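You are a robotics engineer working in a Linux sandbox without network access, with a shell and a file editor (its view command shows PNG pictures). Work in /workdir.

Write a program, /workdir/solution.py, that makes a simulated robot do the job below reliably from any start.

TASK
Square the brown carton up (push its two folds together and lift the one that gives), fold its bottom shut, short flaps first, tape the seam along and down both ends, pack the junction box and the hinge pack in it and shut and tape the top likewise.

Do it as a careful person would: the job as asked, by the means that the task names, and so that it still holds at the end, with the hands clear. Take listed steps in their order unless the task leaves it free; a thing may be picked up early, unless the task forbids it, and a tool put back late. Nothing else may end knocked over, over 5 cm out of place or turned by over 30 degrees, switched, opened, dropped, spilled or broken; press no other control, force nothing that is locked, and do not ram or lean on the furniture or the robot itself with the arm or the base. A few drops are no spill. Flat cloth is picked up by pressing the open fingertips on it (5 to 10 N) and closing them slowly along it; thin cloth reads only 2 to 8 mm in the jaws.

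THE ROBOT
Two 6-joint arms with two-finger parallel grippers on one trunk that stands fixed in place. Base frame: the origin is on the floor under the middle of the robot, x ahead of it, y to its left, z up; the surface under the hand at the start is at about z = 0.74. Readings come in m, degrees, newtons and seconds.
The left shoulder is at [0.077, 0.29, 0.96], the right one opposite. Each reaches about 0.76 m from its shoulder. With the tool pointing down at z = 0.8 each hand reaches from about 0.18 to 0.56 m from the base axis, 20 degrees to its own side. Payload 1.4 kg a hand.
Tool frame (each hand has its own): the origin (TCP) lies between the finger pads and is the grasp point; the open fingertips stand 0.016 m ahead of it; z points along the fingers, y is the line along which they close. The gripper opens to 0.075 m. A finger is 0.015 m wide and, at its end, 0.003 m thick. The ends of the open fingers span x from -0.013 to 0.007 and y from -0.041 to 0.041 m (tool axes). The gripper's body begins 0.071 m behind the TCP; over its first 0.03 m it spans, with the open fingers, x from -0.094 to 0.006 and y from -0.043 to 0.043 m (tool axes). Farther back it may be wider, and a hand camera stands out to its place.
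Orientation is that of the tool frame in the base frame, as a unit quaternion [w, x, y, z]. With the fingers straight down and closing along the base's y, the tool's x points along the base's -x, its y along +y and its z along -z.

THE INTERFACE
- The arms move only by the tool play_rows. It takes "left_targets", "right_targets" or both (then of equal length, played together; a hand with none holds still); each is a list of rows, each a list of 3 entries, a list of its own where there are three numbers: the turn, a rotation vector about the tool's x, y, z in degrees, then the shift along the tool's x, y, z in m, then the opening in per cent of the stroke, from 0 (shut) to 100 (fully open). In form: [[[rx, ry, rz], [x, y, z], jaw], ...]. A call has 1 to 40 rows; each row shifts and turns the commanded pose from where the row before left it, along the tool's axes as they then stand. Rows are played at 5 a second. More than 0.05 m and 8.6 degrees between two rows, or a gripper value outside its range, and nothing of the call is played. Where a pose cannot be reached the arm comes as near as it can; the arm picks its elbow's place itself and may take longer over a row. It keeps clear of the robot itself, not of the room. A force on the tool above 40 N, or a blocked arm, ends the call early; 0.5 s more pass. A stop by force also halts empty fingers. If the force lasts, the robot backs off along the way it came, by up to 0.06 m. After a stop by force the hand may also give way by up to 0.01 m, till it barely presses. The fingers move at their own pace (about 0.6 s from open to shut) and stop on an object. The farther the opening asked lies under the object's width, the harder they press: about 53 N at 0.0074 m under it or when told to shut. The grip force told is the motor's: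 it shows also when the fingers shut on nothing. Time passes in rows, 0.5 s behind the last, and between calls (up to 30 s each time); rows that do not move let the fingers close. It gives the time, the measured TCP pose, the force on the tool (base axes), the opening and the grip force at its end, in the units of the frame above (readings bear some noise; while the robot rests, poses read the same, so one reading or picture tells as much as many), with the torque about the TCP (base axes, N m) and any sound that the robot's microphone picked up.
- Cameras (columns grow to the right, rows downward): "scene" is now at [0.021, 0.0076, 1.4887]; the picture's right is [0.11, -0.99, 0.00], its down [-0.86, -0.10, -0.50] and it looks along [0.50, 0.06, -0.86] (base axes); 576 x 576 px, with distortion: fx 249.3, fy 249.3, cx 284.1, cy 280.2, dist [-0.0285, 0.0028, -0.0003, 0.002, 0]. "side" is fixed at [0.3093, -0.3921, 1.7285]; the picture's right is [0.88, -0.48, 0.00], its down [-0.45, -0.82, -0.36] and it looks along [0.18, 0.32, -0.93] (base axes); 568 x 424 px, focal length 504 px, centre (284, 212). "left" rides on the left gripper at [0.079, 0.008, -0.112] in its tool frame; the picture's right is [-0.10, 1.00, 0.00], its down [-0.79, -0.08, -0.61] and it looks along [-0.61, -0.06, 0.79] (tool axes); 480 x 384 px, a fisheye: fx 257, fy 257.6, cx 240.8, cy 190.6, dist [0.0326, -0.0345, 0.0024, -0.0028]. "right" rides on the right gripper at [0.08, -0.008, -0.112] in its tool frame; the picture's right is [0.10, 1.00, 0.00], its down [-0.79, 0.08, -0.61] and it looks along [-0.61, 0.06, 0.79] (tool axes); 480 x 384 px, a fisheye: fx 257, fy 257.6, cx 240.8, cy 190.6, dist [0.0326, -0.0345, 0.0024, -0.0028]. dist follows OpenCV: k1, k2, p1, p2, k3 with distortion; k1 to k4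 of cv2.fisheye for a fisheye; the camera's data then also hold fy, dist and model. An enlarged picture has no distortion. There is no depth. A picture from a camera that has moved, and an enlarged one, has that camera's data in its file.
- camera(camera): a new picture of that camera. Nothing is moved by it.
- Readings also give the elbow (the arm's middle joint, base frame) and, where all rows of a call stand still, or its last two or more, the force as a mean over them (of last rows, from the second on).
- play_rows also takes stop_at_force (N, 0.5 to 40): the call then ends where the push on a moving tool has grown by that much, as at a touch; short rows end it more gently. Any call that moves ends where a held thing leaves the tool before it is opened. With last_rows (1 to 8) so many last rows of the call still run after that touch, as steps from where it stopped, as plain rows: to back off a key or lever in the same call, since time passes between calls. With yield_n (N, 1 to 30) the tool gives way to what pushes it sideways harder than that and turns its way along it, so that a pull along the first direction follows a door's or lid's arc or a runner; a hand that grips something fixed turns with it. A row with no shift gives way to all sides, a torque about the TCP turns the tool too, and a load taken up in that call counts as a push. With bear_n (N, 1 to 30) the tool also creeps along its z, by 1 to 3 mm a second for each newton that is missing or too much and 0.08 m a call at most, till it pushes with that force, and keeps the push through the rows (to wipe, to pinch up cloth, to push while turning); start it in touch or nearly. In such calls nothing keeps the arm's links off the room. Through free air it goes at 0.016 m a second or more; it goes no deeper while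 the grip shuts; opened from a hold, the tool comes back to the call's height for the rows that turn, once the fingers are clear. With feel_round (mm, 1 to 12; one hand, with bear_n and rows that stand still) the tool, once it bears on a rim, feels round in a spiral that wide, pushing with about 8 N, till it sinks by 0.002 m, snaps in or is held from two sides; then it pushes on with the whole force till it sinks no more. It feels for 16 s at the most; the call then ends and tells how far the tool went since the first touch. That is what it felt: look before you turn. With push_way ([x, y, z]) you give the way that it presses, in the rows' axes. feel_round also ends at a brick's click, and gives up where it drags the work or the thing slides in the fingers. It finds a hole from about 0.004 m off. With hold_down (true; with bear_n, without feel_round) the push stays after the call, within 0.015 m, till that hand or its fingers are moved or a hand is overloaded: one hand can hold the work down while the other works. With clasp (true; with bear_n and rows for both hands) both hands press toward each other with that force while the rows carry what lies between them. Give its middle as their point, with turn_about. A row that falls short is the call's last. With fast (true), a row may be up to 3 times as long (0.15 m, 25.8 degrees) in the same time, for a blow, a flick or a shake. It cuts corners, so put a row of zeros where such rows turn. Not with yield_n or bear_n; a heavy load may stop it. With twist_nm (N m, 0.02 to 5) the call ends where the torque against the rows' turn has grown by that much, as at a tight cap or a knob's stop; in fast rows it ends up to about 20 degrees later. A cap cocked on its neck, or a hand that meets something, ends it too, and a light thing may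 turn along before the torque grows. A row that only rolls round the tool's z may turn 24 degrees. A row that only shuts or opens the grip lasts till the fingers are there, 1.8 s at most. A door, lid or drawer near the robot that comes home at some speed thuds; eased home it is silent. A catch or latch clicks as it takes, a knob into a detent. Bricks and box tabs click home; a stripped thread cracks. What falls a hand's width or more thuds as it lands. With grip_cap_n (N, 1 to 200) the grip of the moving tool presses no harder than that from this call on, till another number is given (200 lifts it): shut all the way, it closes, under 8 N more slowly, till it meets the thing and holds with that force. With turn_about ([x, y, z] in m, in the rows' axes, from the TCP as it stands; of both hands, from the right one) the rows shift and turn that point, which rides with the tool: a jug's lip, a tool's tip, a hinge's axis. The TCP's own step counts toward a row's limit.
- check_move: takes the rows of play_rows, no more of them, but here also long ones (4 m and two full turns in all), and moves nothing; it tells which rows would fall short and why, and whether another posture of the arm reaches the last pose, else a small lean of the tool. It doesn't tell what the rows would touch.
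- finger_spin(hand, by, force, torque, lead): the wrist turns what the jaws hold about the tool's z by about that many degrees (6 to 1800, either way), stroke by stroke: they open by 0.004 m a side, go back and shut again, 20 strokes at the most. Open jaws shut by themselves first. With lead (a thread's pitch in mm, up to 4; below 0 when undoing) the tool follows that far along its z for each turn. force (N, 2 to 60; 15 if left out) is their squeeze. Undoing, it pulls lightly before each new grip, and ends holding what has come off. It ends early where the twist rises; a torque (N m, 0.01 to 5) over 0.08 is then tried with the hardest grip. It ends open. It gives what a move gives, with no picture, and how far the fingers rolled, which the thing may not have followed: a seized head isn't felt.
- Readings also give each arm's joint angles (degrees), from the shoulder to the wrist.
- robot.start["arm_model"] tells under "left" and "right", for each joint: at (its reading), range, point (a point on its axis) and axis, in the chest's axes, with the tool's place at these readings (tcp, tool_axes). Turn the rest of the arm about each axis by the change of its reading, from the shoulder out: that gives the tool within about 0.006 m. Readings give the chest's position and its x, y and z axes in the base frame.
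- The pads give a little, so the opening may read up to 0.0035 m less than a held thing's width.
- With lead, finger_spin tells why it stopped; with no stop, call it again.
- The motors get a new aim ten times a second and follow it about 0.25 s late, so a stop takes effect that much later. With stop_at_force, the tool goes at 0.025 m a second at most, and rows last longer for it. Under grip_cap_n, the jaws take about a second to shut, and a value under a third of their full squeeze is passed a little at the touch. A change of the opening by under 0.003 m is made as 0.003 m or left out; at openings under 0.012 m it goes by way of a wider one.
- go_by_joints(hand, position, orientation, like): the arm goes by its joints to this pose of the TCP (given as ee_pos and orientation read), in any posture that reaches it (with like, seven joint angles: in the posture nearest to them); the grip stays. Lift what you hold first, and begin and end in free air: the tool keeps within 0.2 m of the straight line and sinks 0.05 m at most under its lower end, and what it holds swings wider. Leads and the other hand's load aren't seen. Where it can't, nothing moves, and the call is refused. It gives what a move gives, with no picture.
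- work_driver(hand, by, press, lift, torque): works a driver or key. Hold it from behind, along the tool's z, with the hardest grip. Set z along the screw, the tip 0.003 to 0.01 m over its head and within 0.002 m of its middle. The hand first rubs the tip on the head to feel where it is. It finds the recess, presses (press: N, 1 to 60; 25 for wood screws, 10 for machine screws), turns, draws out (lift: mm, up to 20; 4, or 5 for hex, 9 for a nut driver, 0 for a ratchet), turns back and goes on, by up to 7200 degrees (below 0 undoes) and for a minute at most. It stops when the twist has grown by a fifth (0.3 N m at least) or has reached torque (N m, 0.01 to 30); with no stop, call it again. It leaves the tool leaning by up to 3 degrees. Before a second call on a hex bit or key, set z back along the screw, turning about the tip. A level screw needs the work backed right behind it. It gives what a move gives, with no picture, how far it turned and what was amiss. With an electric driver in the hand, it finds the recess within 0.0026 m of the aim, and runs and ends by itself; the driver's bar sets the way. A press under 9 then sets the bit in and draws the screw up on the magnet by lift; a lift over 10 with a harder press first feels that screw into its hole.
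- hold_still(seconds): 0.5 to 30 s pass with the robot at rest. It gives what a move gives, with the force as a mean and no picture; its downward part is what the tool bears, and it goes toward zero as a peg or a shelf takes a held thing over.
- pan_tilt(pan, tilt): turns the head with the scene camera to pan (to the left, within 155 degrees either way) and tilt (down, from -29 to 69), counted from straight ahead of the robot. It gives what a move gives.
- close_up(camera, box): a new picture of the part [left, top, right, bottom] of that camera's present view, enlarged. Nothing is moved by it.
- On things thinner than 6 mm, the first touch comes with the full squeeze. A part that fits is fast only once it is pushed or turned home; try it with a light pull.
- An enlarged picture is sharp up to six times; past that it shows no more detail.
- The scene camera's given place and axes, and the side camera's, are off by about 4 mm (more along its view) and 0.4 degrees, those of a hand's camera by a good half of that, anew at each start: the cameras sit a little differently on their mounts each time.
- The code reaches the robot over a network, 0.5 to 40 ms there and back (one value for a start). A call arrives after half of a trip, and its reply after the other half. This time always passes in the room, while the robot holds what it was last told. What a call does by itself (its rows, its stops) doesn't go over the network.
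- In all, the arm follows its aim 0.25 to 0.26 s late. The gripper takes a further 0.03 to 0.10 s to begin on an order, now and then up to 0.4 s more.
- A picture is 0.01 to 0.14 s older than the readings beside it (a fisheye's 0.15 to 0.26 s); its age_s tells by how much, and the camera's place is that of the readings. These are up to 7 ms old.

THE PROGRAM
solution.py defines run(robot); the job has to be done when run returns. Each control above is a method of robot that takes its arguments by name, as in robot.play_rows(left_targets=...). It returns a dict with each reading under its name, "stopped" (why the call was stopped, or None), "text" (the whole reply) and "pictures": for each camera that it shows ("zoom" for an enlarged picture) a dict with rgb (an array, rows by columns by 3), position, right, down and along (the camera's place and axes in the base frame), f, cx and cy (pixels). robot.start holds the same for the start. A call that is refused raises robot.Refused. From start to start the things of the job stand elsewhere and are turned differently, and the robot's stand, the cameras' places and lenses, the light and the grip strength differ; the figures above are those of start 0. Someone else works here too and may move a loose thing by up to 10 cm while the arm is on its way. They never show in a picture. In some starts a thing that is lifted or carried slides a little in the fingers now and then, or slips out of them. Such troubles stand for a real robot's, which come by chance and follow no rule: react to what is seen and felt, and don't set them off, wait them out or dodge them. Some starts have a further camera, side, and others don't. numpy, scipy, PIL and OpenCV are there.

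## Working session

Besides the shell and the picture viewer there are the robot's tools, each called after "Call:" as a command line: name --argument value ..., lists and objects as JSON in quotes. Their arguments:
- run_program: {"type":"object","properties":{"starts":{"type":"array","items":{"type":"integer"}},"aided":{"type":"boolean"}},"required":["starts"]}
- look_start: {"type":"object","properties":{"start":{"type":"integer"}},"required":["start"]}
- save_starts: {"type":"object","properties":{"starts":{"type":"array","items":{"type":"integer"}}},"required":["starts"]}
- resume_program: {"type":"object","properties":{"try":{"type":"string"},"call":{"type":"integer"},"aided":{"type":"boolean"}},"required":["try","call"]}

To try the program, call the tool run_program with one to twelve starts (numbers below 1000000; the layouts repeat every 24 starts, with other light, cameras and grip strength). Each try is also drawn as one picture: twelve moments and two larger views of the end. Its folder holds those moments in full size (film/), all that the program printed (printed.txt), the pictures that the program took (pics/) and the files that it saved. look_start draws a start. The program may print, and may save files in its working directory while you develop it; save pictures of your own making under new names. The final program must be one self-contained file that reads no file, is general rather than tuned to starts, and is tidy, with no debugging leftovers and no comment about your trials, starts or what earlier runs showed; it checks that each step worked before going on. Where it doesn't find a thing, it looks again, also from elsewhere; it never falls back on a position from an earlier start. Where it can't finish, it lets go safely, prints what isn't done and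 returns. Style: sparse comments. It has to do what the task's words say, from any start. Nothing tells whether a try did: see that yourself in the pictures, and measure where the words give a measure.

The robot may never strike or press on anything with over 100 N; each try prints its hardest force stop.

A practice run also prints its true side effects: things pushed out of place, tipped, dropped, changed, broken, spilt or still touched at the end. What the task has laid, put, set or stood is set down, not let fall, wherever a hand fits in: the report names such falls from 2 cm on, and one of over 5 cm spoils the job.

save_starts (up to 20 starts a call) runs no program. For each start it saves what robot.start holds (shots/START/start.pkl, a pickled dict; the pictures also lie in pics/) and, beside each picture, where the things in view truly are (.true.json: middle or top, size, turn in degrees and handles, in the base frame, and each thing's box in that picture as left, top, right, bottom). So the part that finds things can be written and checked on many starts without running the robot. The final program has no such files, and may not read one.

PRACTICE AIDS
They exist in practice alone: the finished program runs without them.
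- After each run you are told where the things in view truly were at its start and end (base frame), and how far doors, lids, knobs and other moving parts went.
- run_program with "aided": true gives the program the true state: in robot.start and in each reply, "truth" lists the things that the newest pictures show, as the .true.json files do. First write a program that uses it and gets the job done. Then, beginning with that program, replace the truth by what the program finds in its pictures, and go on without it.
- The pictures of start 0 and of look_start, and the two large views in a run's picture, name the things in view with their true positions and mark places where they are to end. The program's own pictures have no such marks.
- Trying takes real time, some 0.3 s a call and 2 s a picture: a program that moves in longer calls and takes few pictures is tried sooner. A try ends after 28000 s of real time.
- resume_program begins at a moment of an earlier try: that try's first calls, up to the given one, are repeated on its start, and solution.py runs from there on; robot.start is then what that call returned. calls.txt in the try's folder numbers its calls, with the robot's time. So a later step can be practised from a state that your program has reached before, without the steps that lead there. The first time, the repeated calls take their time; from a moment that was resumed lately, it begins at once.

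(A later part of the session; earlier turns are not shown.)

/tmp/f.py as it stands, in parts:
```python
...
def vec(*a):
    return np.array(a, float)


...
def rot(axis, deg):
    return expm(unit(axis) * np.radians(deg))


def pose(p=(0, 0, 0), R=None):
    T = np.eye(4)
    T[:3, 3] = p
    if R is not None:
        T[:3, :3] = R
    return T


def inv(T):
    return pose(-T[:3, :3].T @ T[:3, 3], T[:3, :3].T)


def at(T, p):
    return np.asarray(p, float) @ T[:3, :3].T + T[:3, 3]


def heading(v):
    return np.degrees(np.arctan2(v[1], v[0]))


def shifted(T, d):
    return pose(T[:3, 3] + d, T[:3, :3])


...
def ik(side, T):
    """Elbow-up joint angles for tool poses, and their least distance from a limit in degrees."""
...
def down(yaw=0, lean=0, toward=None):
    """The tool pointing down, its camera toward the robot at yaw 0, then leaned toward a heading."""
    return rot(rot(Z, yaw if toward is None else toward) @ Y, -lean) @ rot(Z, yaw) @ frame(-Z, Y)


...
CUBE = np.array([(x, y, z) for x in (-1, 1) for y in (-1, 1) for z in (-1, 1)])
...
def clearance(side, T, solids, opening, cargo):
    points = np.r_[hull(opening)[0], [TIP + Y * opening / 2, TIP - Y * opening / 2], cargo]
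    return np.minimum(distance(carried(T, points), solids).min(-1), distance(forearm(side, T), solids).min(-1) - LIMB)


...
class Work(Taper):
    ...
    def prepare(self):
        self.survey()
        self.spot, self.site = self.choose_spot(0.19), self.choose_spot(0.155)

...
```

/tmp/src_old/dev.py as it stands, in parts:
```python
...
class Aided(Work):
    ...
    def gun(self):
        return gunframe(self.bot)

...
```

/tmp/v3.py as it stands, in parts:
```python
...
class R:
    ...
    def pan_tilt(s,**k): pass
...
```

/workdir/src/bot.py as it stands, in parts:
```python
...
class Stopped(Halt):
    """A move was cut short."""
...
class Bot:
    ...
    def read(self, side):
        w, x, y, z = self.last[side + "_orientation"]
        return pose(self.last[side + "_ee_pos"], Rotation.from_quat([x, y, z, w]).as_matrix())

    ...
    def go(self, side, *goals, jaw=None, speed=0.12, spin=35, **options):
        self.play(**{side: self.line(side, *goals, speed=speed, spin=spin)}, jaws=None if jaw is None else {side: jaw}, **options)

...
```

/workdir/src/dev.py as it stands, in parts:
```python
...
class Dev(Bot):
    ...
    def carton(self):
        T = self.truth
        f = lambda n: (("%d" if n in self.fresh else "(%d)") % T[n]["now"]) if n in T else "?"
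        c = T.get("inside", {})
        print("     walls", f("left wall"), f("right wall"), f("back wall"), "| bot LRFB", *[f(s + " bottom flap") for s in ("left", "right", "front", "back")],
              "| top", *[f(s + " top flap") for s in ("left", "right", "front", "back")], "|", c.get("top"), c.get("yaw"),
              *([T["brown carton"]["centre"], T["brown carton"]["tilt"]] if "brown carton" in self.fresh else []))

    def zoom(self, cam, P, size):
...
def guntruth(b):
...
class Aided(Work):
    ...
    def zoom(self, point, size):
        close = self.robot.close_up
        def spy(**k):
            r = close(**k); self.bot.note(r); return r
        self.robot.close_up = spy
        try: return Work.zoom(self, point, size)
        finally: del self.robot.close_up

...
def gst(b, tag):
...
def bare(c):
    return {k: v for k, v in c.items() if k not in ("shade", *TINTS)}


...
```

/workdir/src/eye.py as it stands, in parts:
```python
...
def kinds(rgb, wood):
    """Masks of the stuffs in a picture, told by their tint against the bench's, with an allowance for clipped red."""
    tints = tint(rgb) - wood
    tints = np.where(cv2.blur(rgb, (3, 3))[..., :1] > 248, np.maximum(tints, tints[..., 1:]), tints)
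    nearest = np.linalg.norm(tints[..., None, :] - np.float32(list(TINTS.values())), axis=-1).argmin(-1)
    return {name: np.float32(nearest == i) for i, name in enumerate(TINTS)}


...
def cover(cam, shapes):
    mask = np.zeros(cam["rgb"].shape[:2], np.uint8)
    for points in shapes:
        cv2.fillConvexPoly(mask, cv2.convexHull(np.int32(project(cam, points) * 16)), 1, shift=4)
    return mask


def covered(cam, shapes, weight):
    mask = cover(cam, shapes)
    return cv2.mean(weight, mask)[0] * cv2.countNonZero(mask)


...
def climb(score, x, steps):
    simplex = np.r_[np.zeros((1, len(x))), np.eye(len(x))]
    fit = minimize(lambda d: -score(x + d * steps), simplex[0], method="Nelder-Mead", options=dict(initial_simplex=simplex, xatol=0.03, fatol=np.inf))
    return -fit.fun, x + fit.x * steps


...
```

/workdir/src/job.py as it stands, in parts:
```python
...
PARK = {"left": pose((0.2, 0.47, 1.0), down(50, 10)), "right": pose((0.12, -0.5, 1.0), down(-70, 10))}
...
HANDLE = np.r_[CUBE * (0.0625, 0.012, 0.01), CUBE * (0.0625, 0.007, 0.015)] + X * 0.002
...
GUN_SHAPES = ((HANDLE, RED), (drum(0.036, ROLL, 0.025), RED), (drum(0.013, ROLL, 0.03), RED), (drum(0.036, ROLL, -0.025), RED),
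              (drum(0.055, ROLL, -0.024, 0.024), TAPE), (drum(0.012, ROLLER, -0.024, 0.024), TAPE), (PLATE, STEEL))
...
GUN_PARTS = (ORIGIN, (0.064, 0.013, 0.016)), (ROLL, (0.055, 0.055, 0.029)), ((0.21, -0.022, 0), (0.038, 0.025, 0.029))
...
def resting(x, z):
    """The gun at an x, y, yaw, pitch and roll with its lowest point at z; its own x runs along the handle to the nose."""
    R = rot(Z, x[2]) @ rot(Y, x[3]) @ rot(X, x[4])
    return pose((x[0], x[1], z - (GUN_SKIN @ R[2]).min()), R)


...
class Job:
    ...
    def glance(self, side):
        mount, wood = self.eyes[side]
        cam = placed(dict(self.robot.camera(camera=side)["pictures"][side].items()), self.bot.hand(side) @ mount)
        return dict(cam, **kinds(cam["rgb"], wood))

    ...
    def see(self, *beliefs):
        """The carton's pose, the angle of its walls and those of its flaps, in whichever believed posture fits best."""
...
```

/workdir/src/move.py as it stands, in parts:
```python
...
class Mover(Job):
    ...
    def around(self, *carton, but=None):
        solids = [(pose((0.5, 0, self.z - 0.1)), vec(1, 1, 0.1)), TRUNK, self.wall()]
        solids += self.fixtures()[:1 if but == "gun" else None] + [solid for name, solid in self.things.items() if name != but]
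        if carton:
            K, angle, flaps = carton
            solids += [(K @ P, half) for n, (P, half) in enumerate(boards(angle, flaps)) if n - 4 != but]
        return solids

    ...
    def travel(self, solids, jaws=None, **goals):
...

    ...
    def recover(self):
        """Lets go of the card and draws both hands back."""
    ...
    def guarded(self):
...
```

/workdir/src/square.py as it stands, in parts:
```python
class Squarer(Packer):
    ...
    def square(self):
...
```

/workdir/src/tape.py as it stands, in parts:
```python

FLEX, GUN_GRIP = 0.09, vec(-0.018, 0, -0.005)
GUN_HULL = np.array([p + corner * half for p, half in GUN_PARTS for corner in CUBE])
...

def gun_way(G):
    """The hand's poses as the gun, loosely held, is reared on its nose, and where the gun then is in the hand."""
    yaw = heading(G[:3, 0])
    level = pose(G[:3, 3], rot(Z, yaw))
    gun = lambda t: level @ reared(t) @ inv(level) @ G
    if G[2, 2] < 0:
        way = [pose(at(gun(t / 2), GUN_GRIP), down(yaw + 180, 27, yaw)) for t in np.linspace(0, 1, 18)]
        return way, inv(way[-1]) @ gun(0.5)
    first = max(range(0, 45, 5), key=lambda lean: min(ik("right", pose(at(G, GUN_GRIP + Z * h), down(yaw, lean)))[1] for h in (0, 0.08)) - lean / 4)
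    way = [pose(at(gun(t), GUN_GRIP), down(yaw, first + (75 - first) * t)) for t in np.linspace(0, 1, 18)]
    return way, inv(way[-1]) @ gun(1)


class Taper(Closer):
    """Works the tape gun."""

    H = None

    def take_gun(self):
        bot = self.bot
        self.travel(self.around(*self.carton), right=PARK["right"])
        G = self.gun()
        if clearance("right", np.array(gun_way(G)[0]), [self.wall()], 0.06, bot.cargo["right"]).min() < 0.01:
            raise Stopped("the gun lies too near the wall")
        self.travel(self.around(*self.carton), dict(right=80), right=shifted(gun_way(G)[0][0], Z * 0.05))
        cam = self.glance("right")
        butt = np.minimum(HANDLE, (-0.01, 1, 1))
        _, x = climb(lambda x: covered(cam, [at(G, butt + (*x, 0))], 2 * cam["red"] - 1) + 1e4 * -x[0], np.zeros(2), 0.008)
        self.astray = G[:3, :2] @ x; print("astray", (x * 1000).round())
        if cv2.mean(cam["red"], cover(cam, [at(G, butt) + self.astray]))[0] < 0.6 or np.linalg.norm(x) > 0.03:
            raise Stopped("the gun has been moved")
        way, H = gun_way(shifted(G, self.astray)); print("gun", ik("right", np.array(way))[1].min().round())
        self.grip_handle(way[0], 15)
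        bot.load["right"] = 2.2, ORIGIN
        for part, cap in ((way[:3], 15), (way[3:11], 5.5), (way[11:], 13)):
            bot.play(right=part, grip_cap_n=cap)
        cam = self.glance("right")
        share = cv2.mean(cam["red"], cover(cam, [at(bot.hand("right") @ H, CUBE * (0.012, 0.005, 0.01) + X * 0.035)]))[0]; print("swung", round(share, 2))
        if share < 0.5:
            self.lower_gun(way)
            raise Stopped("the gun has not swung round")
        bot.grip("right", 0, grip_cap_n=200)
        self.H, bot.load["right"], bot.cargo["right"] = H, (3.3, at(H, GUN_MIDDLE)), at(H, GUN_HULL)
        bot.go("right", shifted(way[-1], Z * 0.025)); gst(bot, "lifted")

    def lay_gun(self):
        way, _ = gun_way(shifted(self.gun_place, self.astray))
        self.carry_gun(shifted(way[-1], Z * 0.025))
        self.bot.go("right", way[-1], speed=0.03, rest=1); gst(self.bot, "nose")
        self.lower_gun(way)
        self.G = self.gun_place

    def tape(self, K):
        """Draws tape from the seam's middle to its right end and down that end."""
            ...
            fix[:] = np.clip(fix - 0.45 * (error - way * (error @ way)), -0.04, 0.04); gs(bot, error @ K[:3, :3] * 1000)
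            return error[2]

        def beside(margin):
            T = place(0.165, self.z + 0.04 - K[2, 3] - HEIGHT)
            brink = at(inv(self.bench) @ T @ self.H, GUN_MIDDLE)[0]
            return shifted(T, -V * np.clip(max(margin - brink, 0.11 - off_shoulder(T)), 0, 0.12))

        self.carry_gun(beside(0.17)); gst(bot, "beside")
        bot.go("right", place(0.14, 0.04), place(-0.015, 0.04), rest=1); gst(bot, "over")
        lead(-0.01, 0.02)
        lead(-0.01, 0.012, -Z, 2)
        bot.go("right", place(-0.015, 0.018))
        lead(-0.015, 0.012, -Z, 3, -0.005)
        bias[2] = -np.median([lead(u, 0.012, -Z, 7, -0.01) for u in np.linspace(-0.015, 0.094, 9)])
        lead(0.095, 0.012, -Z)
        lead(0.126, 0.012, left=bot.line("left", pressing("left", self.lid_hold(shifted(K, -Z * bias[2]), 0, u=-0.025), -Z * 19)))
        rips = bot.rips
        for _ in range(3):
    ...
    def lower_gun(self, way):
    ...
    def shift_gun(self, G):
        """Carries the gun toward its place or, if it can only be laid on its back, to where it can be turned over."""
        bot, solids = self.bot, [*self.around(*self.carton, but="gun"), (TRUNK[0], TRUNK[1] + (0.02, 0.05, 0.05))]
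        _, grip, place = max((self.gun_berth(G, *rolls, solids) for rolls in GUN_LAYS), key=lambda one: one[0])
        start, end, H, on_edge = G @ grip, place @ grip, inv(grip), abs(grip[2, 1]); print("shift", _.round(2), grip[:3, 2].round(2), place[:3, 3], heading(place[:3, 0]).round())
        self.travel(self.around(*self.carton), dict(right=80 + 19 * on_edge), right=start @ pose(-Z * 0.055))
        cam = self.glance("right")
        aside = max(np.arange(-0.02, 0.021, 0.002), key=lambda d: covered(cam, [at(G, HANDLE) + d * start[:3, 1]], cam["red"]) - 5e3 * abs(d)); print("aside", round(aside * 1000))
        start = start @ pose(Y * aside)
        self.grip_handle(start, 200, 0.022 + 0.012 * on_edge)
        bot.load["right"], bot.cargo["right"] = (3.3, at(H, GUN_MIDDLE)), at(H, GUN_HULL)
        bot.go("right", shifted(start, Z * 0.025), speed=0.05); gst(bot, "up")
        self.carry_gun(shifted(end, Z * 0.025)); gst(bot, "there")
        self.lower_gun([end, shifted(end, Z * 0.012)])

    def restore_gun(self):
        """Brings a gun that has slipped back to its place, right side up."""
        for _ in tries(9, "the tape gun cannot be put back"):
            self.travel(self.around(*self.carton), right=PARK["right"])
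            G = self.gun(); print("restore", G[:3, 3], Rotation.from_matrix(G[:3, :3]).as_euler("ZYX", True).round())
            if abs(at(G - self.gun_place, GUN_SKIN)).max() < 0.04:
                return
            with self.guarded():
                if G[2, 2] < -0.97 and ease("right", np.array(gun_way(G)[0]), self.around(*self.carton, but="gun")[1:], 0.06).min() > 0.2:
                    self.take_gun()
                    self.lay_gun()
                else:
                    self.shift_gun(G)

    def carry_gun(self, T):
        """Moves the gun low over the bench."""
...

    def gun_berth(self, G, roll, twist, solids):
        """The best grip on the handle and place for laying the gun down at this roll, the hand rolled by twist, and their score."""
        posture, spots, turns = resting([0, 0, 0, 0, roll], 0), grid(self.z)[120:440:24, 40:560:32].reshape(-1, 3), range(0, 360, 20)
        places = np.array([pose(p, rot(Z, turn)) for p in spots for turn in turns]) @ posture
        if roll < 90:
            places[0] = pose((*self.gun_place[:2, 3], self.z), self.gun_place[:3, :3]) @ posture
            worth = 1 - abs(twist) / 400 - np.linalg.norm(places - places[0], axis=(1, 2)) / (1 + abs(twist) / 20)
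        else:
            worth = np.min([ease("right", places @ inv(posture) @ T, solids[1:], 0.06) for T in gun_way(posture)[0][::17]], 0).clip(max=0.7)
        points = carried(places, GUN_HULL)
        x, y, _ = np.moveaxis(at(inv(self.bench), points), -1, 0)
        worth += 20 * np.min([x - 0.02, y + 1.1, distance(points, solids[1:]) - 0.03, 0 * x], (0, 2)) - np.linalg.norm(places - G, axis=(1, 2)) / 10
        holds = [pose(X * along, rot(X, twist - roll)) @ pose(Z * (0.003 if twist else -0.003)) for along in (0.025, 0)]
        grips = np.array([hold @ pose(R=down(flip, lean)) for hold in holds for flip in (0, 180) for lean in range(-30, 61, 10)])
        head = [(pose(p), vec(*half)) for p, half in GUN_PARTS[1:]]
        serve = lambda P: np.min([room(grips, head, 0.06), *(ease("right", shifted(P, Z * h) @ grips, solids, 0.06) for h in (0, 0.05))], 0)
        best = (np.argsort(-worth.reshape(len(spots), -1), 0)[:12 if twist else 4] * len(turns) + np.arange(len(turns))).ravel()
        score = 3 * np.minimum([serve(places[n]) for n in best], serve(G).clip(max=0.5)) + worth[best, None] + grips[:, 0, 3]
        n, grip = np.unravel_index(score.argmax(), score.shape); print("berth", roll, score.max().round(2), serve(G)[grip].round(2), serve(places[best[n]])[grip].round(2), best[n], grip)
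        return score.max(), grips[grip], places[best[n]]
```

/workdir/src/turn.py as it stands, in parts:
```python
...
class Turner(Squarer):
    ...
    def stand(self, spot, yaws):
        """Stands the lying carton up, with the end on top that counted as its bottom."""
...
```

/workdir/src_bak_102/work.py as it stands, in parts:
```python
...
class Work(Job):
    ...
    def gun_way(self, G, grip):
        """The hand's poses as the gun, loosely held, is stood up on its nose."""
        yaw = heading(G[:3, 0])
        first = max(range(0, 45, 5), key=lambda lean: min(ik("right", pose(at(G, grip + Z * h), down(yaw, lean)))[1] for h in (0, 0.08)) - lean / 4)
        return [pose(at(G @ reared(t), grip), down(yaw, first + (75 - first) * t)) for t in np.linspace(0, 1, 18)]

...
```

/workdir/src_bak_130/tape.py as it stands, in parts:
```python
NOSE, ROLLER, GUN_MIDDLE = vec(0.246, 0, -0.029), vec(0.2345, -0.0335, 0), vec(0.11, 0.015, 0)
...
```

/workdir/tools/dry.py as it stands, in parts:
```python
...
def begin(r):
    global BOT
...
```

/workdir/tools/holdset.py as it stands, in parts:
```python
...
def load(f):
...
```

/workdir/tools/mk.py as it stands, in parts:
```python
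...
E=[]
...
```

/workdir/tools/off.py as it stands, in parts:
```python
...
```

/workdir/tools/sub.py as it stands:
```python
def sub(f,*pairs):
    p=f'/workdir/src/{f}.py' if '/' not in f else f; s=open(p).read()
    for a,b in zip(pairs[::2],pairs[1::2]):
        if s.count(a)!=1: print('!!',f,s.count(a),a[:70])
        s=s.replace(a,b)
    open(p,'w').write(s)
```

View /workdir/v/b.png

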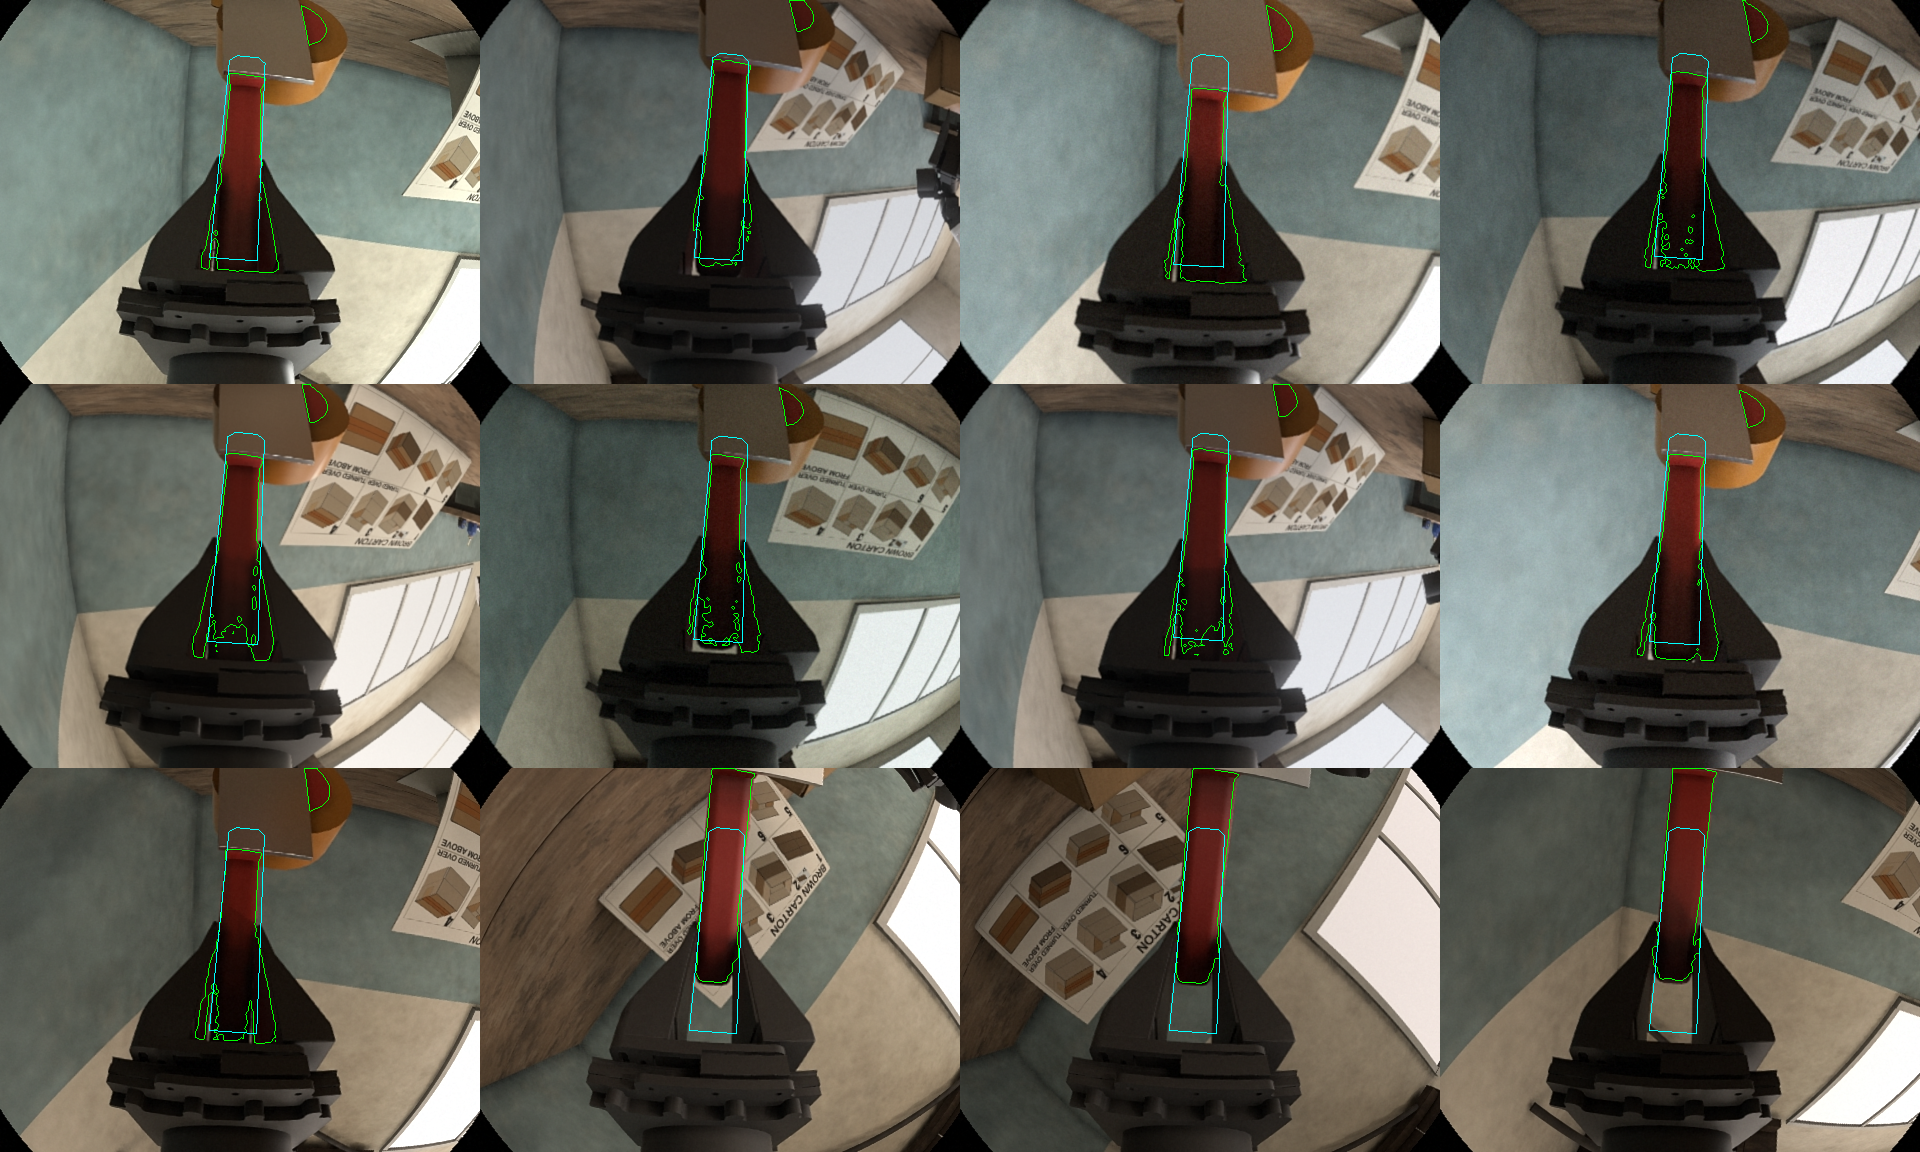

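```bash
cd /workdir && cat > /tmp/ed.py <<'EOF'
exec(open('tools/sub.py').read())
sub('/workdir/src/tape.py',
'def gun_way(G):','def gun_way(G, grip=GUN_GRIP):',
'at(gun(t / 2), GUN_GRIP)','at(gun(t / 2), grip)',
'at(G, GUN_GRIP + Z * h)','at(G, grip + Z * h)',
'at(gun(t), GUN_GRIP)','at(gun(t), grip)',
'''        cam = self.glance("right")
        share = cv2.mean(cam["red"], cover(cam, [at(bot.hand("right") @ H, CUBE * (0.012, 0.005, 0.01) + X * 0.035)]))[0]; print("swung", round(share, 2))
        if share < 0.5:
''','''        if not is_red(self.glance("right"), bot.hand("right") @ H, 0.035):
''',
'''        self.H, bot.load["right"], bot.cargo["right"] = H, (3.3, at(H, GUN_MIDDLE)), at(H, GUN_HULL)
        bot.go("right", shifted(way[-1], Z * 0.025)); gst(bot, "lifted")

    def lay_gun(self):
        way, _ = gun_way(shifted(self.gun_place, self.astray))
        self.carry_gun(shifted(way[-1], Z * 0.025))
        self.bot.go("right", way[-1], speed=0.03, rest=1); gst(self.bot, "nose")
        self.lower_gun(way)
''','''        self.H = self.burden(H)
        bot.go("right", shifted(way[-1], Z * 0.025)); gst(bot, "lifted")

    def burden(self, H):
        self.bot.load["right"], self.bot.cargo["right"] = (3.3, at(H, GUN_MIDDLE)), at(H, GUN_HULL)
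        return H

    def check_hold(self):
        """If the gun has slid in the fingers, finds how it is held now and stops."""
        near, hand, H = self.glance("right"), self.bot.hand("right"), self.H
        if is_red(near, hand @ H, 0.035) and not is_red(near, hand @ H, 0.085):
            return
        far = self.zoom(at(hand @ H, X * 0.06), 0.45)
        seen = kinds(far["rgb"], self.wood)
        clues = (near, HANDLE, near["red"]), (far, HANDLE, seen["red"]), (far, GUN_SHAPES[4][0], seen["red"] + seen["tape"])
        slid = lambda x: pose(R=rot(Y, x[0])) @ H @ pose((x[1], 0, x[2]))
        score = lambda x: sum(covered(cam, [at(hand @ slid(x), shape)], mask - 0.3) for cam, shape, mask in clues) - 5e6 * x[2] ** 2
        _, x = max((climb(score, vec(turn, 0.01, 0), vec(10, 0.01, 0.005)) for turn in (-30, 0, 30)), key=lambda fit: fit[0]); print("slid", x); gi(self, near, far, hand, H, slid(x))
        if np.linalg.norm(at(slid(x) - H, ROLLER)) > 0.03:
            self.H = self.burden(slid(x))
            raise Stopped("the gun has slid in the hand")

    def lay_gun(self):
        way, H = gun_way(shifted(self.gun_place, self.astray), inv(self.H)[:3, 3])
        T = way[-1] @ H @ inv(self.H)
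        self.carry_gun(shifted(T, Z * 0.025))
        self.check_hold()
        self.bot.go("right", T, speed=0.03, rest=1); gst(self.bot, "nose")
        self.lower_gun(way)
''',
'''        bot.load["right"], bot.cargo["right"] = (3.3, at(H, GUN_MIDDLE)), at(H, GUN_HULL)
        bot.go("right", shifted(start''','''        self.burden(inv(grip))
        bot.go("right", shifted(start''',
'start, end, H, on_edge = G @ grip, place @ grip, inv(grip), abs','start, end, on_edge = G @ grip, place @ grip, abs',
'''        self.carry_gun(beside(0.17)); gst(bot, "beside")
''','''        self.carry_gun(beside(0.17)); gst(bot, "beside")
        self.check_hold()
''',
'''

class Taper(''','''

def is_red(cam, G, along):
    """Whether the picture is red this far along the handle's axis."""
    return cv2.mean(cam["red"], cover(cam, [at(G, CUBE * (0.012, 0.005, 0.01) + X * along)]))[0] > 0.5


class Taper(''')
open('/workdir/src/dev.py','a').write('''

def gi(j, near, far, hand, H, new):
    if not j.bot.truth: return
    j.H = new; G = guntruth(j.bot); j.H = H
    print("roller off believed", (at(inv(hand), at(G, ROLLER)) - at(H, ROLLER)).round(3), "off found", (at(inv(hand), at(G, ROLLER)) - at(new, ROLLER)).round(3))
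    pickle.dump(dict(near=bare(near), far=far, woods=[j.eyes["right"][1], j.wood], hand=hand, H=H, G=G), open(f"hold{j.robot.n:04}.pkl", "wb"))
''')
EOF
python3 /tmp/ed.py; cat tools/lib.py; cat src/shut.py | sed -n 1,190p
```

```text
exec(''.join(open(f'/workdir/src/{n}.py').read() for n in ('kin','eye','box','plan','bot','job','move','goods','square','turn','shut','tape','work','dev')))


ENDS = dict(left=7, right=5)
ROLLED = 63


def rim(K, angle, i):
    """The middle of the crease of the standing carton's upper flap i; x points inward and z up."""
    W = K @ boards(angle, ())[i % 4][0]
    return pose(at(W, Y * CREASES[i % 2]), rot(Z, heading(W[:3, 2])))


def astride(flip, lean, tilt):
    """The tool in the axes of a rim, closing across it."""
    return rot(Y, -lean) @ down(flip * 90, tilt)


class Closer(Turner):
    """Shuts the upper end of the standing carton."""

    holding = None

    def fold(self, K, angle, flaps, top=100):
        """Folds both short flaps in, each with the pad of an open finger."""
        bot, start = self.bot, min(flaps[5], flaps[7])

        def hand(s, tilt, a, gap=0.002, force=0.0):
            E = rim(K, angle, ENDS[s])
            R = E[:3, :3] @ astride(SIGN[s], np.interp(a, (0, 60), (25, 35)), tilt)
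            point = vec(0.006 * np.clip(tilt / 20, 0, 1), SIGN[s] * 0.019, 0.016)
            T = tip(at(E, rot(Y, a) @ (-gap, -SIGN[s] * 0.022, 0.051)), R, point)
            return pressing(s, T, E[:3, :3] @ rot(Y, max(a - 10, 0)) @ X * force, point) if force else T, point

        def felt(s):
            x, _, z = at(inv(rim(K, angle, ENDS[s])) @ bot.hand(s), hand(s, tilts[s], 0)[1])
            return vec(z - 0.002, x)

        options = np.arange(0, 45, 4)
        tilts = {s: options[np.argmax(np.min([ease(s, np.array([hand(s, tilt, a)[0] for tilt in options]),
                                                   self.around(K, angle, bent(flaps, {5: a, 7: a}), but=i), 0.038)
                                              for a in np.linspace(start, top, 4)], 0))] for s, i in ENDS.items()}; print("fold", tilts)
        ready = {s: hand(s, tilts[s], flaps[i], 0.013)[0] for s, i in ENDS.items()}
        self.travel(self.around(K, angle, flaps), dict.fromkeys(SIDES, 85), **{s: shifted(T, Z * 0.05) for s, T in ready.items()})
        bot.play(**{s: bot.line(s, T, speed=0.06) for s, T in ready.items()})
        bot.play(**{s: bot.line(s, hand(s, tilts[s], start, force=1)[0], speed=0.03) for s in SIDES}, jaws=dict.fromkeys(SIDES, 51)); st("touch", *SIDES)
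        now, force = start, 2.5
        for _ in range(14):
            aim = min(now + 14, top)
            bot.play(**{s: [blend(bot.cmd[s], hand(s, tilts[s], aim, force=force)[0], t) for t in (0.5, 1)] for s in SIDES})
            now = heading(felt("left") + felt("right")); st(f"fold {now:.0f} {force:.1f}", *SIDES)
            force = np.clip(force + np.clip((aim - now - 3) / 5, -1, 2), 1, 8)
            if now > top - 6:
                break
        self.robot.hold_still(seconds=3)
        bot.play(**{s: [hand(s, tilts[s], top - 25 * t, force=force * max(0, 0.6 - t))[0] for t in np.linspace(0.2, 1, 5)] for s in SIDES})
        bot.play(**{s: bot.line(s, shifted(bot.cmd[s], Z * 0.075), speed=0.07) for s in SIDES}); st("released", *SIDES)

    def nip(self, K, angle, flaps):
        """Squeezes the right short flap toward its wall so that it stays down."""
        bot, E = self.bot, rim(K, angle, 5)
        options = [(lean, tilt, aside) for lean in (10, 15, 20) for tilt in range(-16, 33, 4) for aside in (0, 0.012, 0.024, 0.036)]
        hand = lambda lean, tilt, aside, inside, h, wide: tip(at(E, (inside, aside, h)), E[:3, :3] @ astride(-1, lean, tilt), vec(0, wide / 2, 0.016))
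        way = (0.036, 0.055, 0.056), (0.036, -0.042, 0.056), (0.028, -0.042, 0.029)
        solids = self.around(K, angle, bent(flaps, {5: 180, 7: 95}))
        score = np.min([ease("right", np.array([hand(*o, *w) for o in options]), solids, w[2] + 0.012) for w in way], 0); print("nip", score.max().round(2), options[score.argmax()])
        over, deep, shut = (hand(*options[score.argmax()], *w) for w in way)
        self.travel(self.around(K, angle, flaps), dict(right=75), right=over)
        bot.go("right", pressing("right", deep, -Z * 2), speed=0.04, rest=1); st("deep", *SIDES)
        if bot.force("right")[2] > 12:
            raise Stopped("the hand does not get astride the wall")
        bot.settle(right=deep)
        bot.go("right", shifted(bot.cmd["right"], (shut - deep)[:3, 3]), jaw=39, rest=25, grip_cap_n=200); st("nipped", *SIDES)
        bot.go("right", deep, over, jaw=75, speed=0.05); st("free", *SIDES)

    def pinch(self, K, angle, flaps, i):
        """Pinches a long flap at its right corner; gives the hand's way between two angles of the flap."""
        bot, E, flip = self.bot, rim(K, angle, i), i - 5
        hand = lambda lead, tilt, a: E @ pose(rot(Y, a) @ (0, -0.086 * flip, 0.057), astride(flip, -max(a, lead), tilt))
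        options = [(lead, tilt) for lead in (-12, 0, 12, 24) for tilt in range(0, 100, 5)]
        score = np.min([ease("right", np.array([hand(*o, a) for o in options]) @ pose(-Z * back), self.around(K, angle, bent(flaps, {i: a}), but=i), wide)
                        for a, back, wide in ((flaps[i], 0.05, 0.04), (flaps[i], 0, 0.04), (30, 0.05, 0.02), (45, 0, 0), (ROLLED, 0, 0))], 0)
        score = np.minimum(score, 1) - [abs(lead) / 150 + abs(tilt - 65) / 500 for lead, tilt in options]; print("roll", score.max().round(2), options[score.argmax()])
        way = lambda a: hand(*options[score.argmax()], a)
        self.travel(self.around(K, angle, flaps), dict(right=53), right=way(flaps[i]) @ pose(-Z * 0.05))
        bot.go("right", way(flaps[i]), speed=0.06)
        bot.grip("right", 0, grip_cap_n=45); st("pinch", *SIDES)
        return lambda a, b, push: [pressing("right", way(a + t * (b - a)), -Z * np.interp(t, (0, 1), push), ORIGIN)
                                   for t in np.linspace(0, 1, 2 + int(abs(b - a) / 5))]

    def lid_hold(self, K, h, aside=0.0, u=-0.068):
        lean = np.interp(np.linalg.norm(K[:2, 3] - BASE["left"][:2]), (0.52, 0.56), (50, 60))
        return tip(at(K, (u, HEIGHT + h, aside)), down(heading(K[:3, 0]) + 22, lean), vec(0.006, 0, 0.016))

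    def straddle(self, K, angle, flaps):
        aside = FLAP / 2 * (np.sin(np.radians(flaps[4])) - np.sin(np.radians(flaps[6])))
        self.travel(self.around(K, angle, flaps), dict(left=100), left=self.lid_hold(K, 0.08, aside)); st("over", "left")
        self.bot.go("left", self.lid_hold(K, 0.045, aside), self.lid_hold(K, 0.035), speed=0.04); st("astride", "left")

    def press(self, K):
        """Presses both long flaps flat with the left hand and keeps it there."""
        self.bot.go("left", pressing("left", self.lid_hold(K, 0.015), -Z * 6), speed=0.04, jaw=75); st("on", "left")
        self.bot.go("left", pressing("left", self.lid_hold(K, 0), -Z * 16), speed=0.05, jaw=55, rest=1); st("on", "left")

    def shut(self):
        """Folds the short flaps and then the long ones, each time going on from what is seen; ends with the left hand on the lid."""
        for _ in tries(14, "the flaps do not stay shut"):
            self.see_flaps()
            if self.pressed():
                return
            leaning = self.bot.force("left")[2] > 10 and not self.holding
            if not (leaning or self.holding):
                self.turn_to(self.site, -107, 1.6)
            K, angle, flaps = self.carton
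            (far, right, near, left), after = flaps[4:], {}
            with self.guarded():
                if leaning:
                    self.lift_off()
                    after = {4: min(far, 50), 6: min(near, 50)}
                elif max(far, near) < 22 and min(left, right) < 45:
                    self.fold(K, angle, flaps)
                    after = {5: 55, 7: 55}
                elif far < 22:
                    self.hold_down(-0.025)
                    (self.nip if right < 80 else self.roll_far)(K, angle, flaps)
                    after = {5: 90, 7: 102} if right < 80 else {4: 32}
                else:
                    if near < 22:
                        self.hold_down(0.005)
                    (self.roll_near if near < 42 else self.straddle)(K, angle, flaps)
                    self.press(self.carton[0])
                    after = dict.fromkeys(range(4, 8), 90)
            self.carton = *self.carton[:2], bent(flaps, after)

    def recover(self):
        self.holding = None
        super().recover()

    def hold_down(self, aside):
        """Holds the left short flap down with the left fingertips, so far beyond its middle."""
        bot, (K, angle, flaps) = self.bot, self.carton
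        F = rim(K, angle, 7)
        if not self.holding:
            stations = [(at(F, (0.034, v, h)), self.around(K, angle, bent(flaps, {4: far, 5: 90, 6: near}), but=7))
                        for v, h, far, near in ((-0.025, 0.004, 40, 0), (-0.025, 0.004, 64, 0), (0.005, 0.004, 31, 40), (0.005, 0.07, 31, 40))]
            self.holding = attitude("left", stations, like=down(heading(F[:3, 0]) + 22, 50))[0], None; print("hold", self.holding[0][:, 2].round(1), self.holding[0][:, 0].round(1))
        L, before = self.holding
        hold = lambda v, h: touch(at(F, (0.034, v, h)), Z, L)
        if before == aside:
            return
        if before is None:
            self.travel(self.around(K, angle, flaps), dict(left=0), left=hold(aside, 0.07))
        else:
            bot.go("left", hold(before, 0.016), speed=0.04)
        over = hold(aside, 0.016 + 0.034 / np.tan(np.radians(np.clip(flaps[7], 45, 90))))
        bot.go("left", over, speed=0.05, rest=1)
        fix = (over - bot.hand("left"))[:3, 3] * (1, 1, 0)
        bot.go("left", shifted(hold(aside, 0), fix), pressing("left", shifted(hold(aside, -0.005), fix), -Z * 3), speed=0.04); st("held", "left")
        self.holding = L, aside

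    def let_go(self):
        self.bot.grip("right", 25)
        self.bot.go("right", self.bot.cmd["right"] @ pose(-Z * 0.055)); st("free", *SIDES)

    def roll_far(self, K, angle, flaps):
        way = self.pinch(K, angle, flaps, 4)
        self.bot.play(right=way(flaps[4], ROLLED, (0, 2.5)), rest=20); st("rolled", *SIDES)
        self.bot.play(right=way(ROLLED, 32, (2.5, 0)))
        self.let_go()

    def roll_near(self, K, angle, flaps):
        """Rolls the near flap in and keeps it there till the left hand has caught both long flaps."""
        bot, way = self.bot, self.pinch(K, angle, flaps, 6)
        bot.play(right=way(flaps[6], 42, (0, 3.5))); st("rolled", *SIDES)
        if self.holding:
            bot.go("left", shifted(bot.hand("left") @ pose(-Z * 0.035), Z * 0.055), speed=0.06); st("out", *SIDES)
            self.holding = None
        bot.play(right=way(42, ROLLED, (3.5, 4))); st("rolled", *SIDES)
        self.straddle(*self.see((K, angle, bent(flaps, {6: ROLLED}))))
        bot.play(right=way(ROLLED, 45, (4, 0))); st("back", *SIDES)
        self.let_go()

    def pressed(self):
        """Whether the left hand rests on the flat lid."""
        K, _, flaps = self.carton
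        u, h, aside = at(inv(K) @ self.bot.hand("left"), TIP)
        return min(flaps[4], flaps[6]) > 75 and abs(h - HEIGHT) < 0.012 and abs(aside) < 0.017 and abs(u) < 0.095

    def lift_off(self):
        self.bot.go("left", self.bot.hand("left"), shifted(self.bot.hand("left"), Z * 0.08)); st("off")
        self.rest()
```

```bash
cd /workdir && cat > /tmp/t.py <<'EOF'
exec(open('/workdir/tools/off.py').read())
P={}
for d in sorted(glob.glob('/workdir/runs/1[0-4]*/log.pkl')):
    n=int(d.split('start')[1].split('/')[0])%24
    if n in P: continue
    j=pickle.load(open(d,'rb'))[-1]['job']
    if j and 'gun_place' in j: P[n]=j['gun_place']
pickle.dump(P,open('/workdir/v/gunplaces.pkl','wb'))
for n,G in sorted(P.items()):
    H0=gun_way(G)[1]; out=[]
    for turn,sl in ((0,0),(0,0.035),(15,0),(30,0),(30,0.033),(45,0),(45,0.033),(-30,0),(-30,0.03)):
        Hs=pose(R=rot(Y,turn))@H0@pose((sl,0,0))
        way,H=gun_way(G,inv(Hs)[:3,3]); T=way[-1]@H@inv(Hs)
        out.append(round(min(ik('right',T)[1],ik('right',shifted(T,Z*0.025))[1],ik('right',np.array(way))[1].min())))
    print(n,G[:3,3].round(2),round(heading(G[:3,0])),out)
EOF
python3 /tmp/t.py
```

```text
0 [ 0.39 -0.45  0.77] -24 [38, 37, 18, -15, -10, -42, -41, 38, 37]
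1 [ 0.64 -0.47  0.77] 8 [12, 16, 15, 15, 20, 6, 3, -42, -39]
2 [ 0.34 -0.54  0.76] 12 [32, 29, 13, -30, -29, -57, -58, 32, 30]
3 [ 0.47 -0.49  0.77] -12 [56, 53, 26, -3, -1, -26, -26, 28, 30]
4 [ 0.47 -0.37  0.77] -9 [49, 47, 24, -6, -3, -31, -30, 41, 42]
5 [ 0.35 -0.55  0.76] -1 [37, 36, 18, -20, -17, -46, -47, 37, 36]
6 [ 0.37 -0.62  0.77] -13 [37, 40, 28, -4, -2, -29, -29, 26, 26]
7 [ 0.37 -0.66  0.76] -17 [37, 33, 29, -1, 0, -24, -25, 16, 17]
8 [ 0.49 -0.34  0.77] 28 [53, 51, 27, -6, -3, -31, -31, 31, 30]
9 [ 0.44 -0.5   0.76] 9 [49, 47, 24, -10, -8, -35, -35, 36, 36]
10 [ 0.48 -0.43  0.77] 6 [55, 52, 25, -5, -3, -30, -29, 33, 33]
11 [ 0.29 -0.58  0.76] -24 [30, 27, 6, -21, -17, -47, -47, 30, 30]
12 [ 0.42 -0.52  0.76] 0 [48, 44, 23, -11, -8, -36, -36, 41, 40]
13 [ 0.44 -0.43  0.77] -7 [47, 45, 22, -9, -6, -34, -33, 46, 46]
14 [ 0.45 -0.51  0.77] 20 [37, 35, 28, -12, -10, -37, -38, 27, 26]
15 [ 0.35 -0.49  0.77] -13 [37, 36, 15, -18, -13, -47, -46, 37, 36]
16 [ 0.44 -0.64  0.77] 2 [42, 40, 37, 3, 3, -21, -22, -2, -2]
17 [ 0.42 -0.55  0.77] 24 [28, 25, 22, -18, -19, -43, -44, 23, 20]
18 [ 0.24 -0.5   0.77] 1 [24, 13, 14, -48, -47, -79, -81, 24, 16]
19 [ 0.41 -0.52  0.76] 29 [25, 23, 18, -28, -29, -52, -53, 25, 23]
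20 [ 0.36 -0.54  0.77] -13 [37, 41, 20, -14, -11, -40, -40, 37, 36]
21 [ 0.36 -0.49  0.77] -24 [36, 35, 17, -18, -13, -45, -44, 36, 35]
22 [ 0.33 -0.49  0.77] 1 [34, 35, 15, -25, -21, -56, -55, 34, 35]
23 [ 0.28 -0.68  0.77] 9 [19, 17, 10, -36, -39, -54, -56, 19, 17]
```

```bash
cd /workdir && cat > /tmp/ed.py <<'EOF'
exec(open('tools/sub.py').read())
s=open('/workdir/src/tape.py').read()
a=s.index('FLEX, GUN_GRIP'); b=s.index('def is_red')
s=s[:a]+'''FLEX, GUN_HOLD = 0.09, pose(R=rot(Y, -53)) @ pose((0.018, 0, 0.005))
GUN_HULL = np.array([p + corner * half for p, half in GUN_PARTS for corner in CUBE])
GUN_LAYS = (0, 0), (180, 0), (-20, 70), (20, -70)


def gun_way(G, H=GUN_HOLD):
    """The hand's poses as the gun, loosely held, is reared on its nose till it sits in the hand at H."""
    yaw, grip, more = heading(G[:3, 0]), at(G, inv(H)[:3, 3]), (heading(H[0, ::2]) + 53) / 2
    nose = pose(G[:3, 3], rot(Z, yaw)) @ pose(NOSE)
    reared = lambda t: at(nose @ pose(R=rot(Y, (52 + more) * t)) @ inv(nose), grip)
    if G[2, 2] < 0:
        return np.array([pose(reared(t / 2), down(yaw + 180, 27, yaw)) for t in np.linspace(0, 1, 18)])
    first = max(range(0, 45, 5), key=lambda lean: min(ik("right", pose(grip + Z * h, down(yaw, lean)))[1] for h in (0, 0.08)) - lean / 4)
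    return np.array([pose(reared(t), down(yaw, first + (75 + more - first) * t)) for t in np.linspace(0, 1, 18)])


'''+s[b:]
open('/workdir/src/tape.py','w').write(s)
sub('/workdir/src/tape.py',
'clearance("right", np.array(gun_way(G)[0]), [self','clearance("right", gun_way(G), [self',
'gun_way(G)[0][0]','gun_way(G)[0]',
'way, H = gun_way(shifted(G, self.astray))','way = gun_way(shifted(G, self.astray))',
'bot.hand("right") @ H, 0.035):\n            self.lower','bot.hand("right") @ GUN_HOLD, 0.035):\n            self.lower',
'self.H = self.burden(H)','self.H = self.burden(GUN_HOLD)',
'''        way, H = gun_way(shifted(self.gun_place, self.astray), inv(self.H)[:3, 3])
        T = way[-1] @ H @ inv(self.H)
        self.carry_gun(shifted(T, Z * 0.025))
        self.check_hold()
        self.bot.go("right", T, speed''','''        way = gun_way(shifted(self.gun_place, self.astray), self.H)
        self.carry_gun(shifted(way[-1], Z * 0.025))
        self.check_hold()
        self.bot.go("right", way[-1], speed''',
'np.array(gun_way(G)[0]), self.around','gun_way(G), self.around',
'gun_way(posture)[0][::17]','gun_way(posture)[::17]')
EOF
python3 /tmp/ed.py; grep -n "gun_way\|GUN_GRIP\|reared" src/*.py | cut -c1-170; cat > /tmp/t.py <<'EOF'
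exec(open('/workdir/tools/off.py').read())
new=gun_way
o=open('/workdir/src_bak_147/tape.py').read(); exec(o[:o.index('class Taper')]); old=gun_way
P=pickle.load(open('/workdir/v/gunplaces.pkl','rb'))
U=resting([0.45,-0.45,20,-5,180],0.74); print(abs(np.array(old(U)[0])-new(U)).max(), old(U)[1]-GUN_HOLD)
for n,G in sorted(P.items()):
    out=[]
    for turn,sl in ((0,0),(0,0.035),(15,0),(30,0),(30,0.033),(45,0),(45,0.033),(-30,0),(-30,0.03)):
        Hs=pose(R=rot(Y,turn))@GUN_HOLD@pose((sl,0,0))
        way=new(G,Hs)
        out.append((round(min(ik('right',shifted(way[-1],Z*0.025))[1],ik('right',way)[1].min()))))
        assert abs(at(way[-1]@Hs,NOSE)-at(G,NOSE)).max()<1e-6
    print(n,abs(np.array(old(G)[0])-new(G)).max().round(6),abs(old(G)[1]-GUN_HOLD).max().round(6),out)
EOF
python3 /tmp/t.py
```

```text
src/tape.py:8:def gun_way(G, H=GUN_HOLD):
src/tape.py:9:    """The hand's poses as the gun, loosely held, is reared on its nose till it sits in the hand at H."""
src/tape.py:12:    reared = lambda t: at(nose @ pose(R=rot(Y, (52 + more) * t)) @ inv(nose), grip)
src/tape.py:14:        return np.array([pose(reared(t / 2), down(yaw + 180, 27, yaw)) for t in np.linspace(0, 1, 18)])
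src/tape.py:16:    return np.array([pose(reared(t), down(yaw, first + (75 + more - first) * t)) for t in np.linspace(0, 1, 18)])
src/tape.py:33:        if clearance("right", gun_way(G), [self.wall()], 0.06, bot.cargo["right"]).min() < 0.01:
src/tape.py:35:        self.travel(self.around(*self.carton), dict(right=80), right=shifted(gun_way(G)[0], Z * 0.05))
src/tape.py:42:        way = gun_way(shifted(G, self.astray)); print("gun", ik("right", np.array(way))[1].min().round())
src/tape.py:74:        way = gun_way(shifted(self.gun_place, self.astray), self.H)
src/tape.py:213:                if G[2, 2] < -0.97 and ease("right", gun_way(G), self.around(*self.carton, but="gun")[1:], 0.06).min() > 0.2:
src/tape.py:232:            worth = np.min([ease("right", places @ inv(posture) @ T, solids[1:], 0.06) for T in gun_way(posture)[::17]], 0).clip(max=0.7)
2.220446049250313e-16 [[ 0.0673  0.      0.0555  0.0015]
 [-0.      0.      0.      0.    ]
 [-0.0555  0.      0.0673 -0.0007]
 [ 0.      0.      0.      0.    ]]
0 0.0 0.0 [38, 37, 39, 31, 37, 21, 27, 36, 34]
1 0.0 0.0 [12, 16, 6, -3, -1, -14, -13, 17, 24]
2 0.0 0.0 [32, 29, 32, 29, 31, 13, 19, 35, 34]
3 0.0 0.0 [56, 53, 48, 39, 44, 31, 36, 56, 51]
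4 0.0 0.0 [49, 47, 46, 37, 42, 28, 33, 48, 44]
5 0.0 0.0 [37, 36, 36, 30, 36, 18, 23, 36, 34]
6 0.0 0.0 [37, 40, 38, 37, 41, 30, 35, 37, 36]
7 0.0 0.0 [37, 33, 36, 36, 34, 33, 35, 37, 34]
8 0.0 0.0 [53, 51, 50, 39, 44, 29, 34, 56, 54]
9 0.0 0.0 [49, 47, 47, 35, 40, 25, 30, 52, 50]
10 0.0 0.0 [55, 52, 48, 38, 43, 29, 34, 55, 52]
11 0.0 0.0 [30, 27, 30, 21, 28, 17, 23, 29, 27]
12 0.0 0.0 [48, 44, 46, 35, 40, 24, 29, 49, 44]
13 0.0 0.0 [47, 45, 44, 35, 40, 26, 31, 46, 43]
14 0.0 0.0 [37, 35, 37, 36, 34, 25, 30, 42, 40]
15 0.0 0.0 [37, 36, 37, 30, 36, 19, 26, 35, 33]
16 0.0 0.0 [42, 40, 41, 40, 39, 34, 34, 46, 44]
17 0.0 0.0 [28, 25, 27, 26, 24, 23, 23, 35, 33]
18 0.0 0.0 [24, 13, 23, 23, 14, 7, 14, 24, 16]
19 0.0 0.0 [25, 23, 24, 24, 22, 17, 22, 33, 32]
20 0.0 0.0 [37, 41, 37, 32, 38, 22, 27, 36, 36]
21 0.0 0.0 [36, 35, 36, 29, 36, 19, 25, 34, 31]
22 0.0 0.0 [34, 35, 35, 29, 36, 16, 23, 35, 35]
23 0.0 0.0 [19, 17, 17, 17, 16, 15, 17, 27, 26]
```

```bash
cd /workdir && cat > exp/e77.py <<'EOF'
CAP=1500
def run(robot):
    b,j=begin(robot); rng=np.random.default_rng(int(robot.start["left_ee_pos"][0]*1e5))
    try:
        j.prepare(); j.square(); j.stand(j.site + X * 0.01, (-106, -98)); j.see()
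        for turn,sl in ((30,0.033),(rng.uniform(15,40),rng.uniform(0,0.02)),(rng.uniform(0,20),rng.uniform(0.02,0.035))):
            print("\nTRY",round(turn),round(sl,3))
            with j.guarded():
                gun_way.__defaults__=(pose(R=rot(Y,turn))@GUN_HOLD@pose((sl,0,0)),)
                try: j.take_gun()
                finally: gun_way.__defaults__=(GUN_HOLD,)
                go=b.go
                def stop(*a,**k):
                    if len(a)==3: raise Stopped("UNNOTICED")
                    return go(*a,**k)
                b.go=stop
                try: j.tape(j.carton[0])
                finally: del b.go
            j.see()
            if j.G is not j.gun_place: print("LOST"); j.restore_gun()
            j.travel(j.around(*j.carton), right=PARK["right"]); G=j.gun()
            print("RESULT",((at(G,GUN_MIDDLE)-at(j.gun_place,GUN_MIDDLE))*1000).round(),round(heading(G[:3,0])-heading(j.gun_place[:3,0])),G[2,2].round(2))
    except Halt as e: print('HALT',e); j.recover(); j.see()
    finally:
        robot.pan_tilt(pan=120,tilt=0)
EOF
python3 tools/mk.py exp/e77.py
```

```text
(no output)
```

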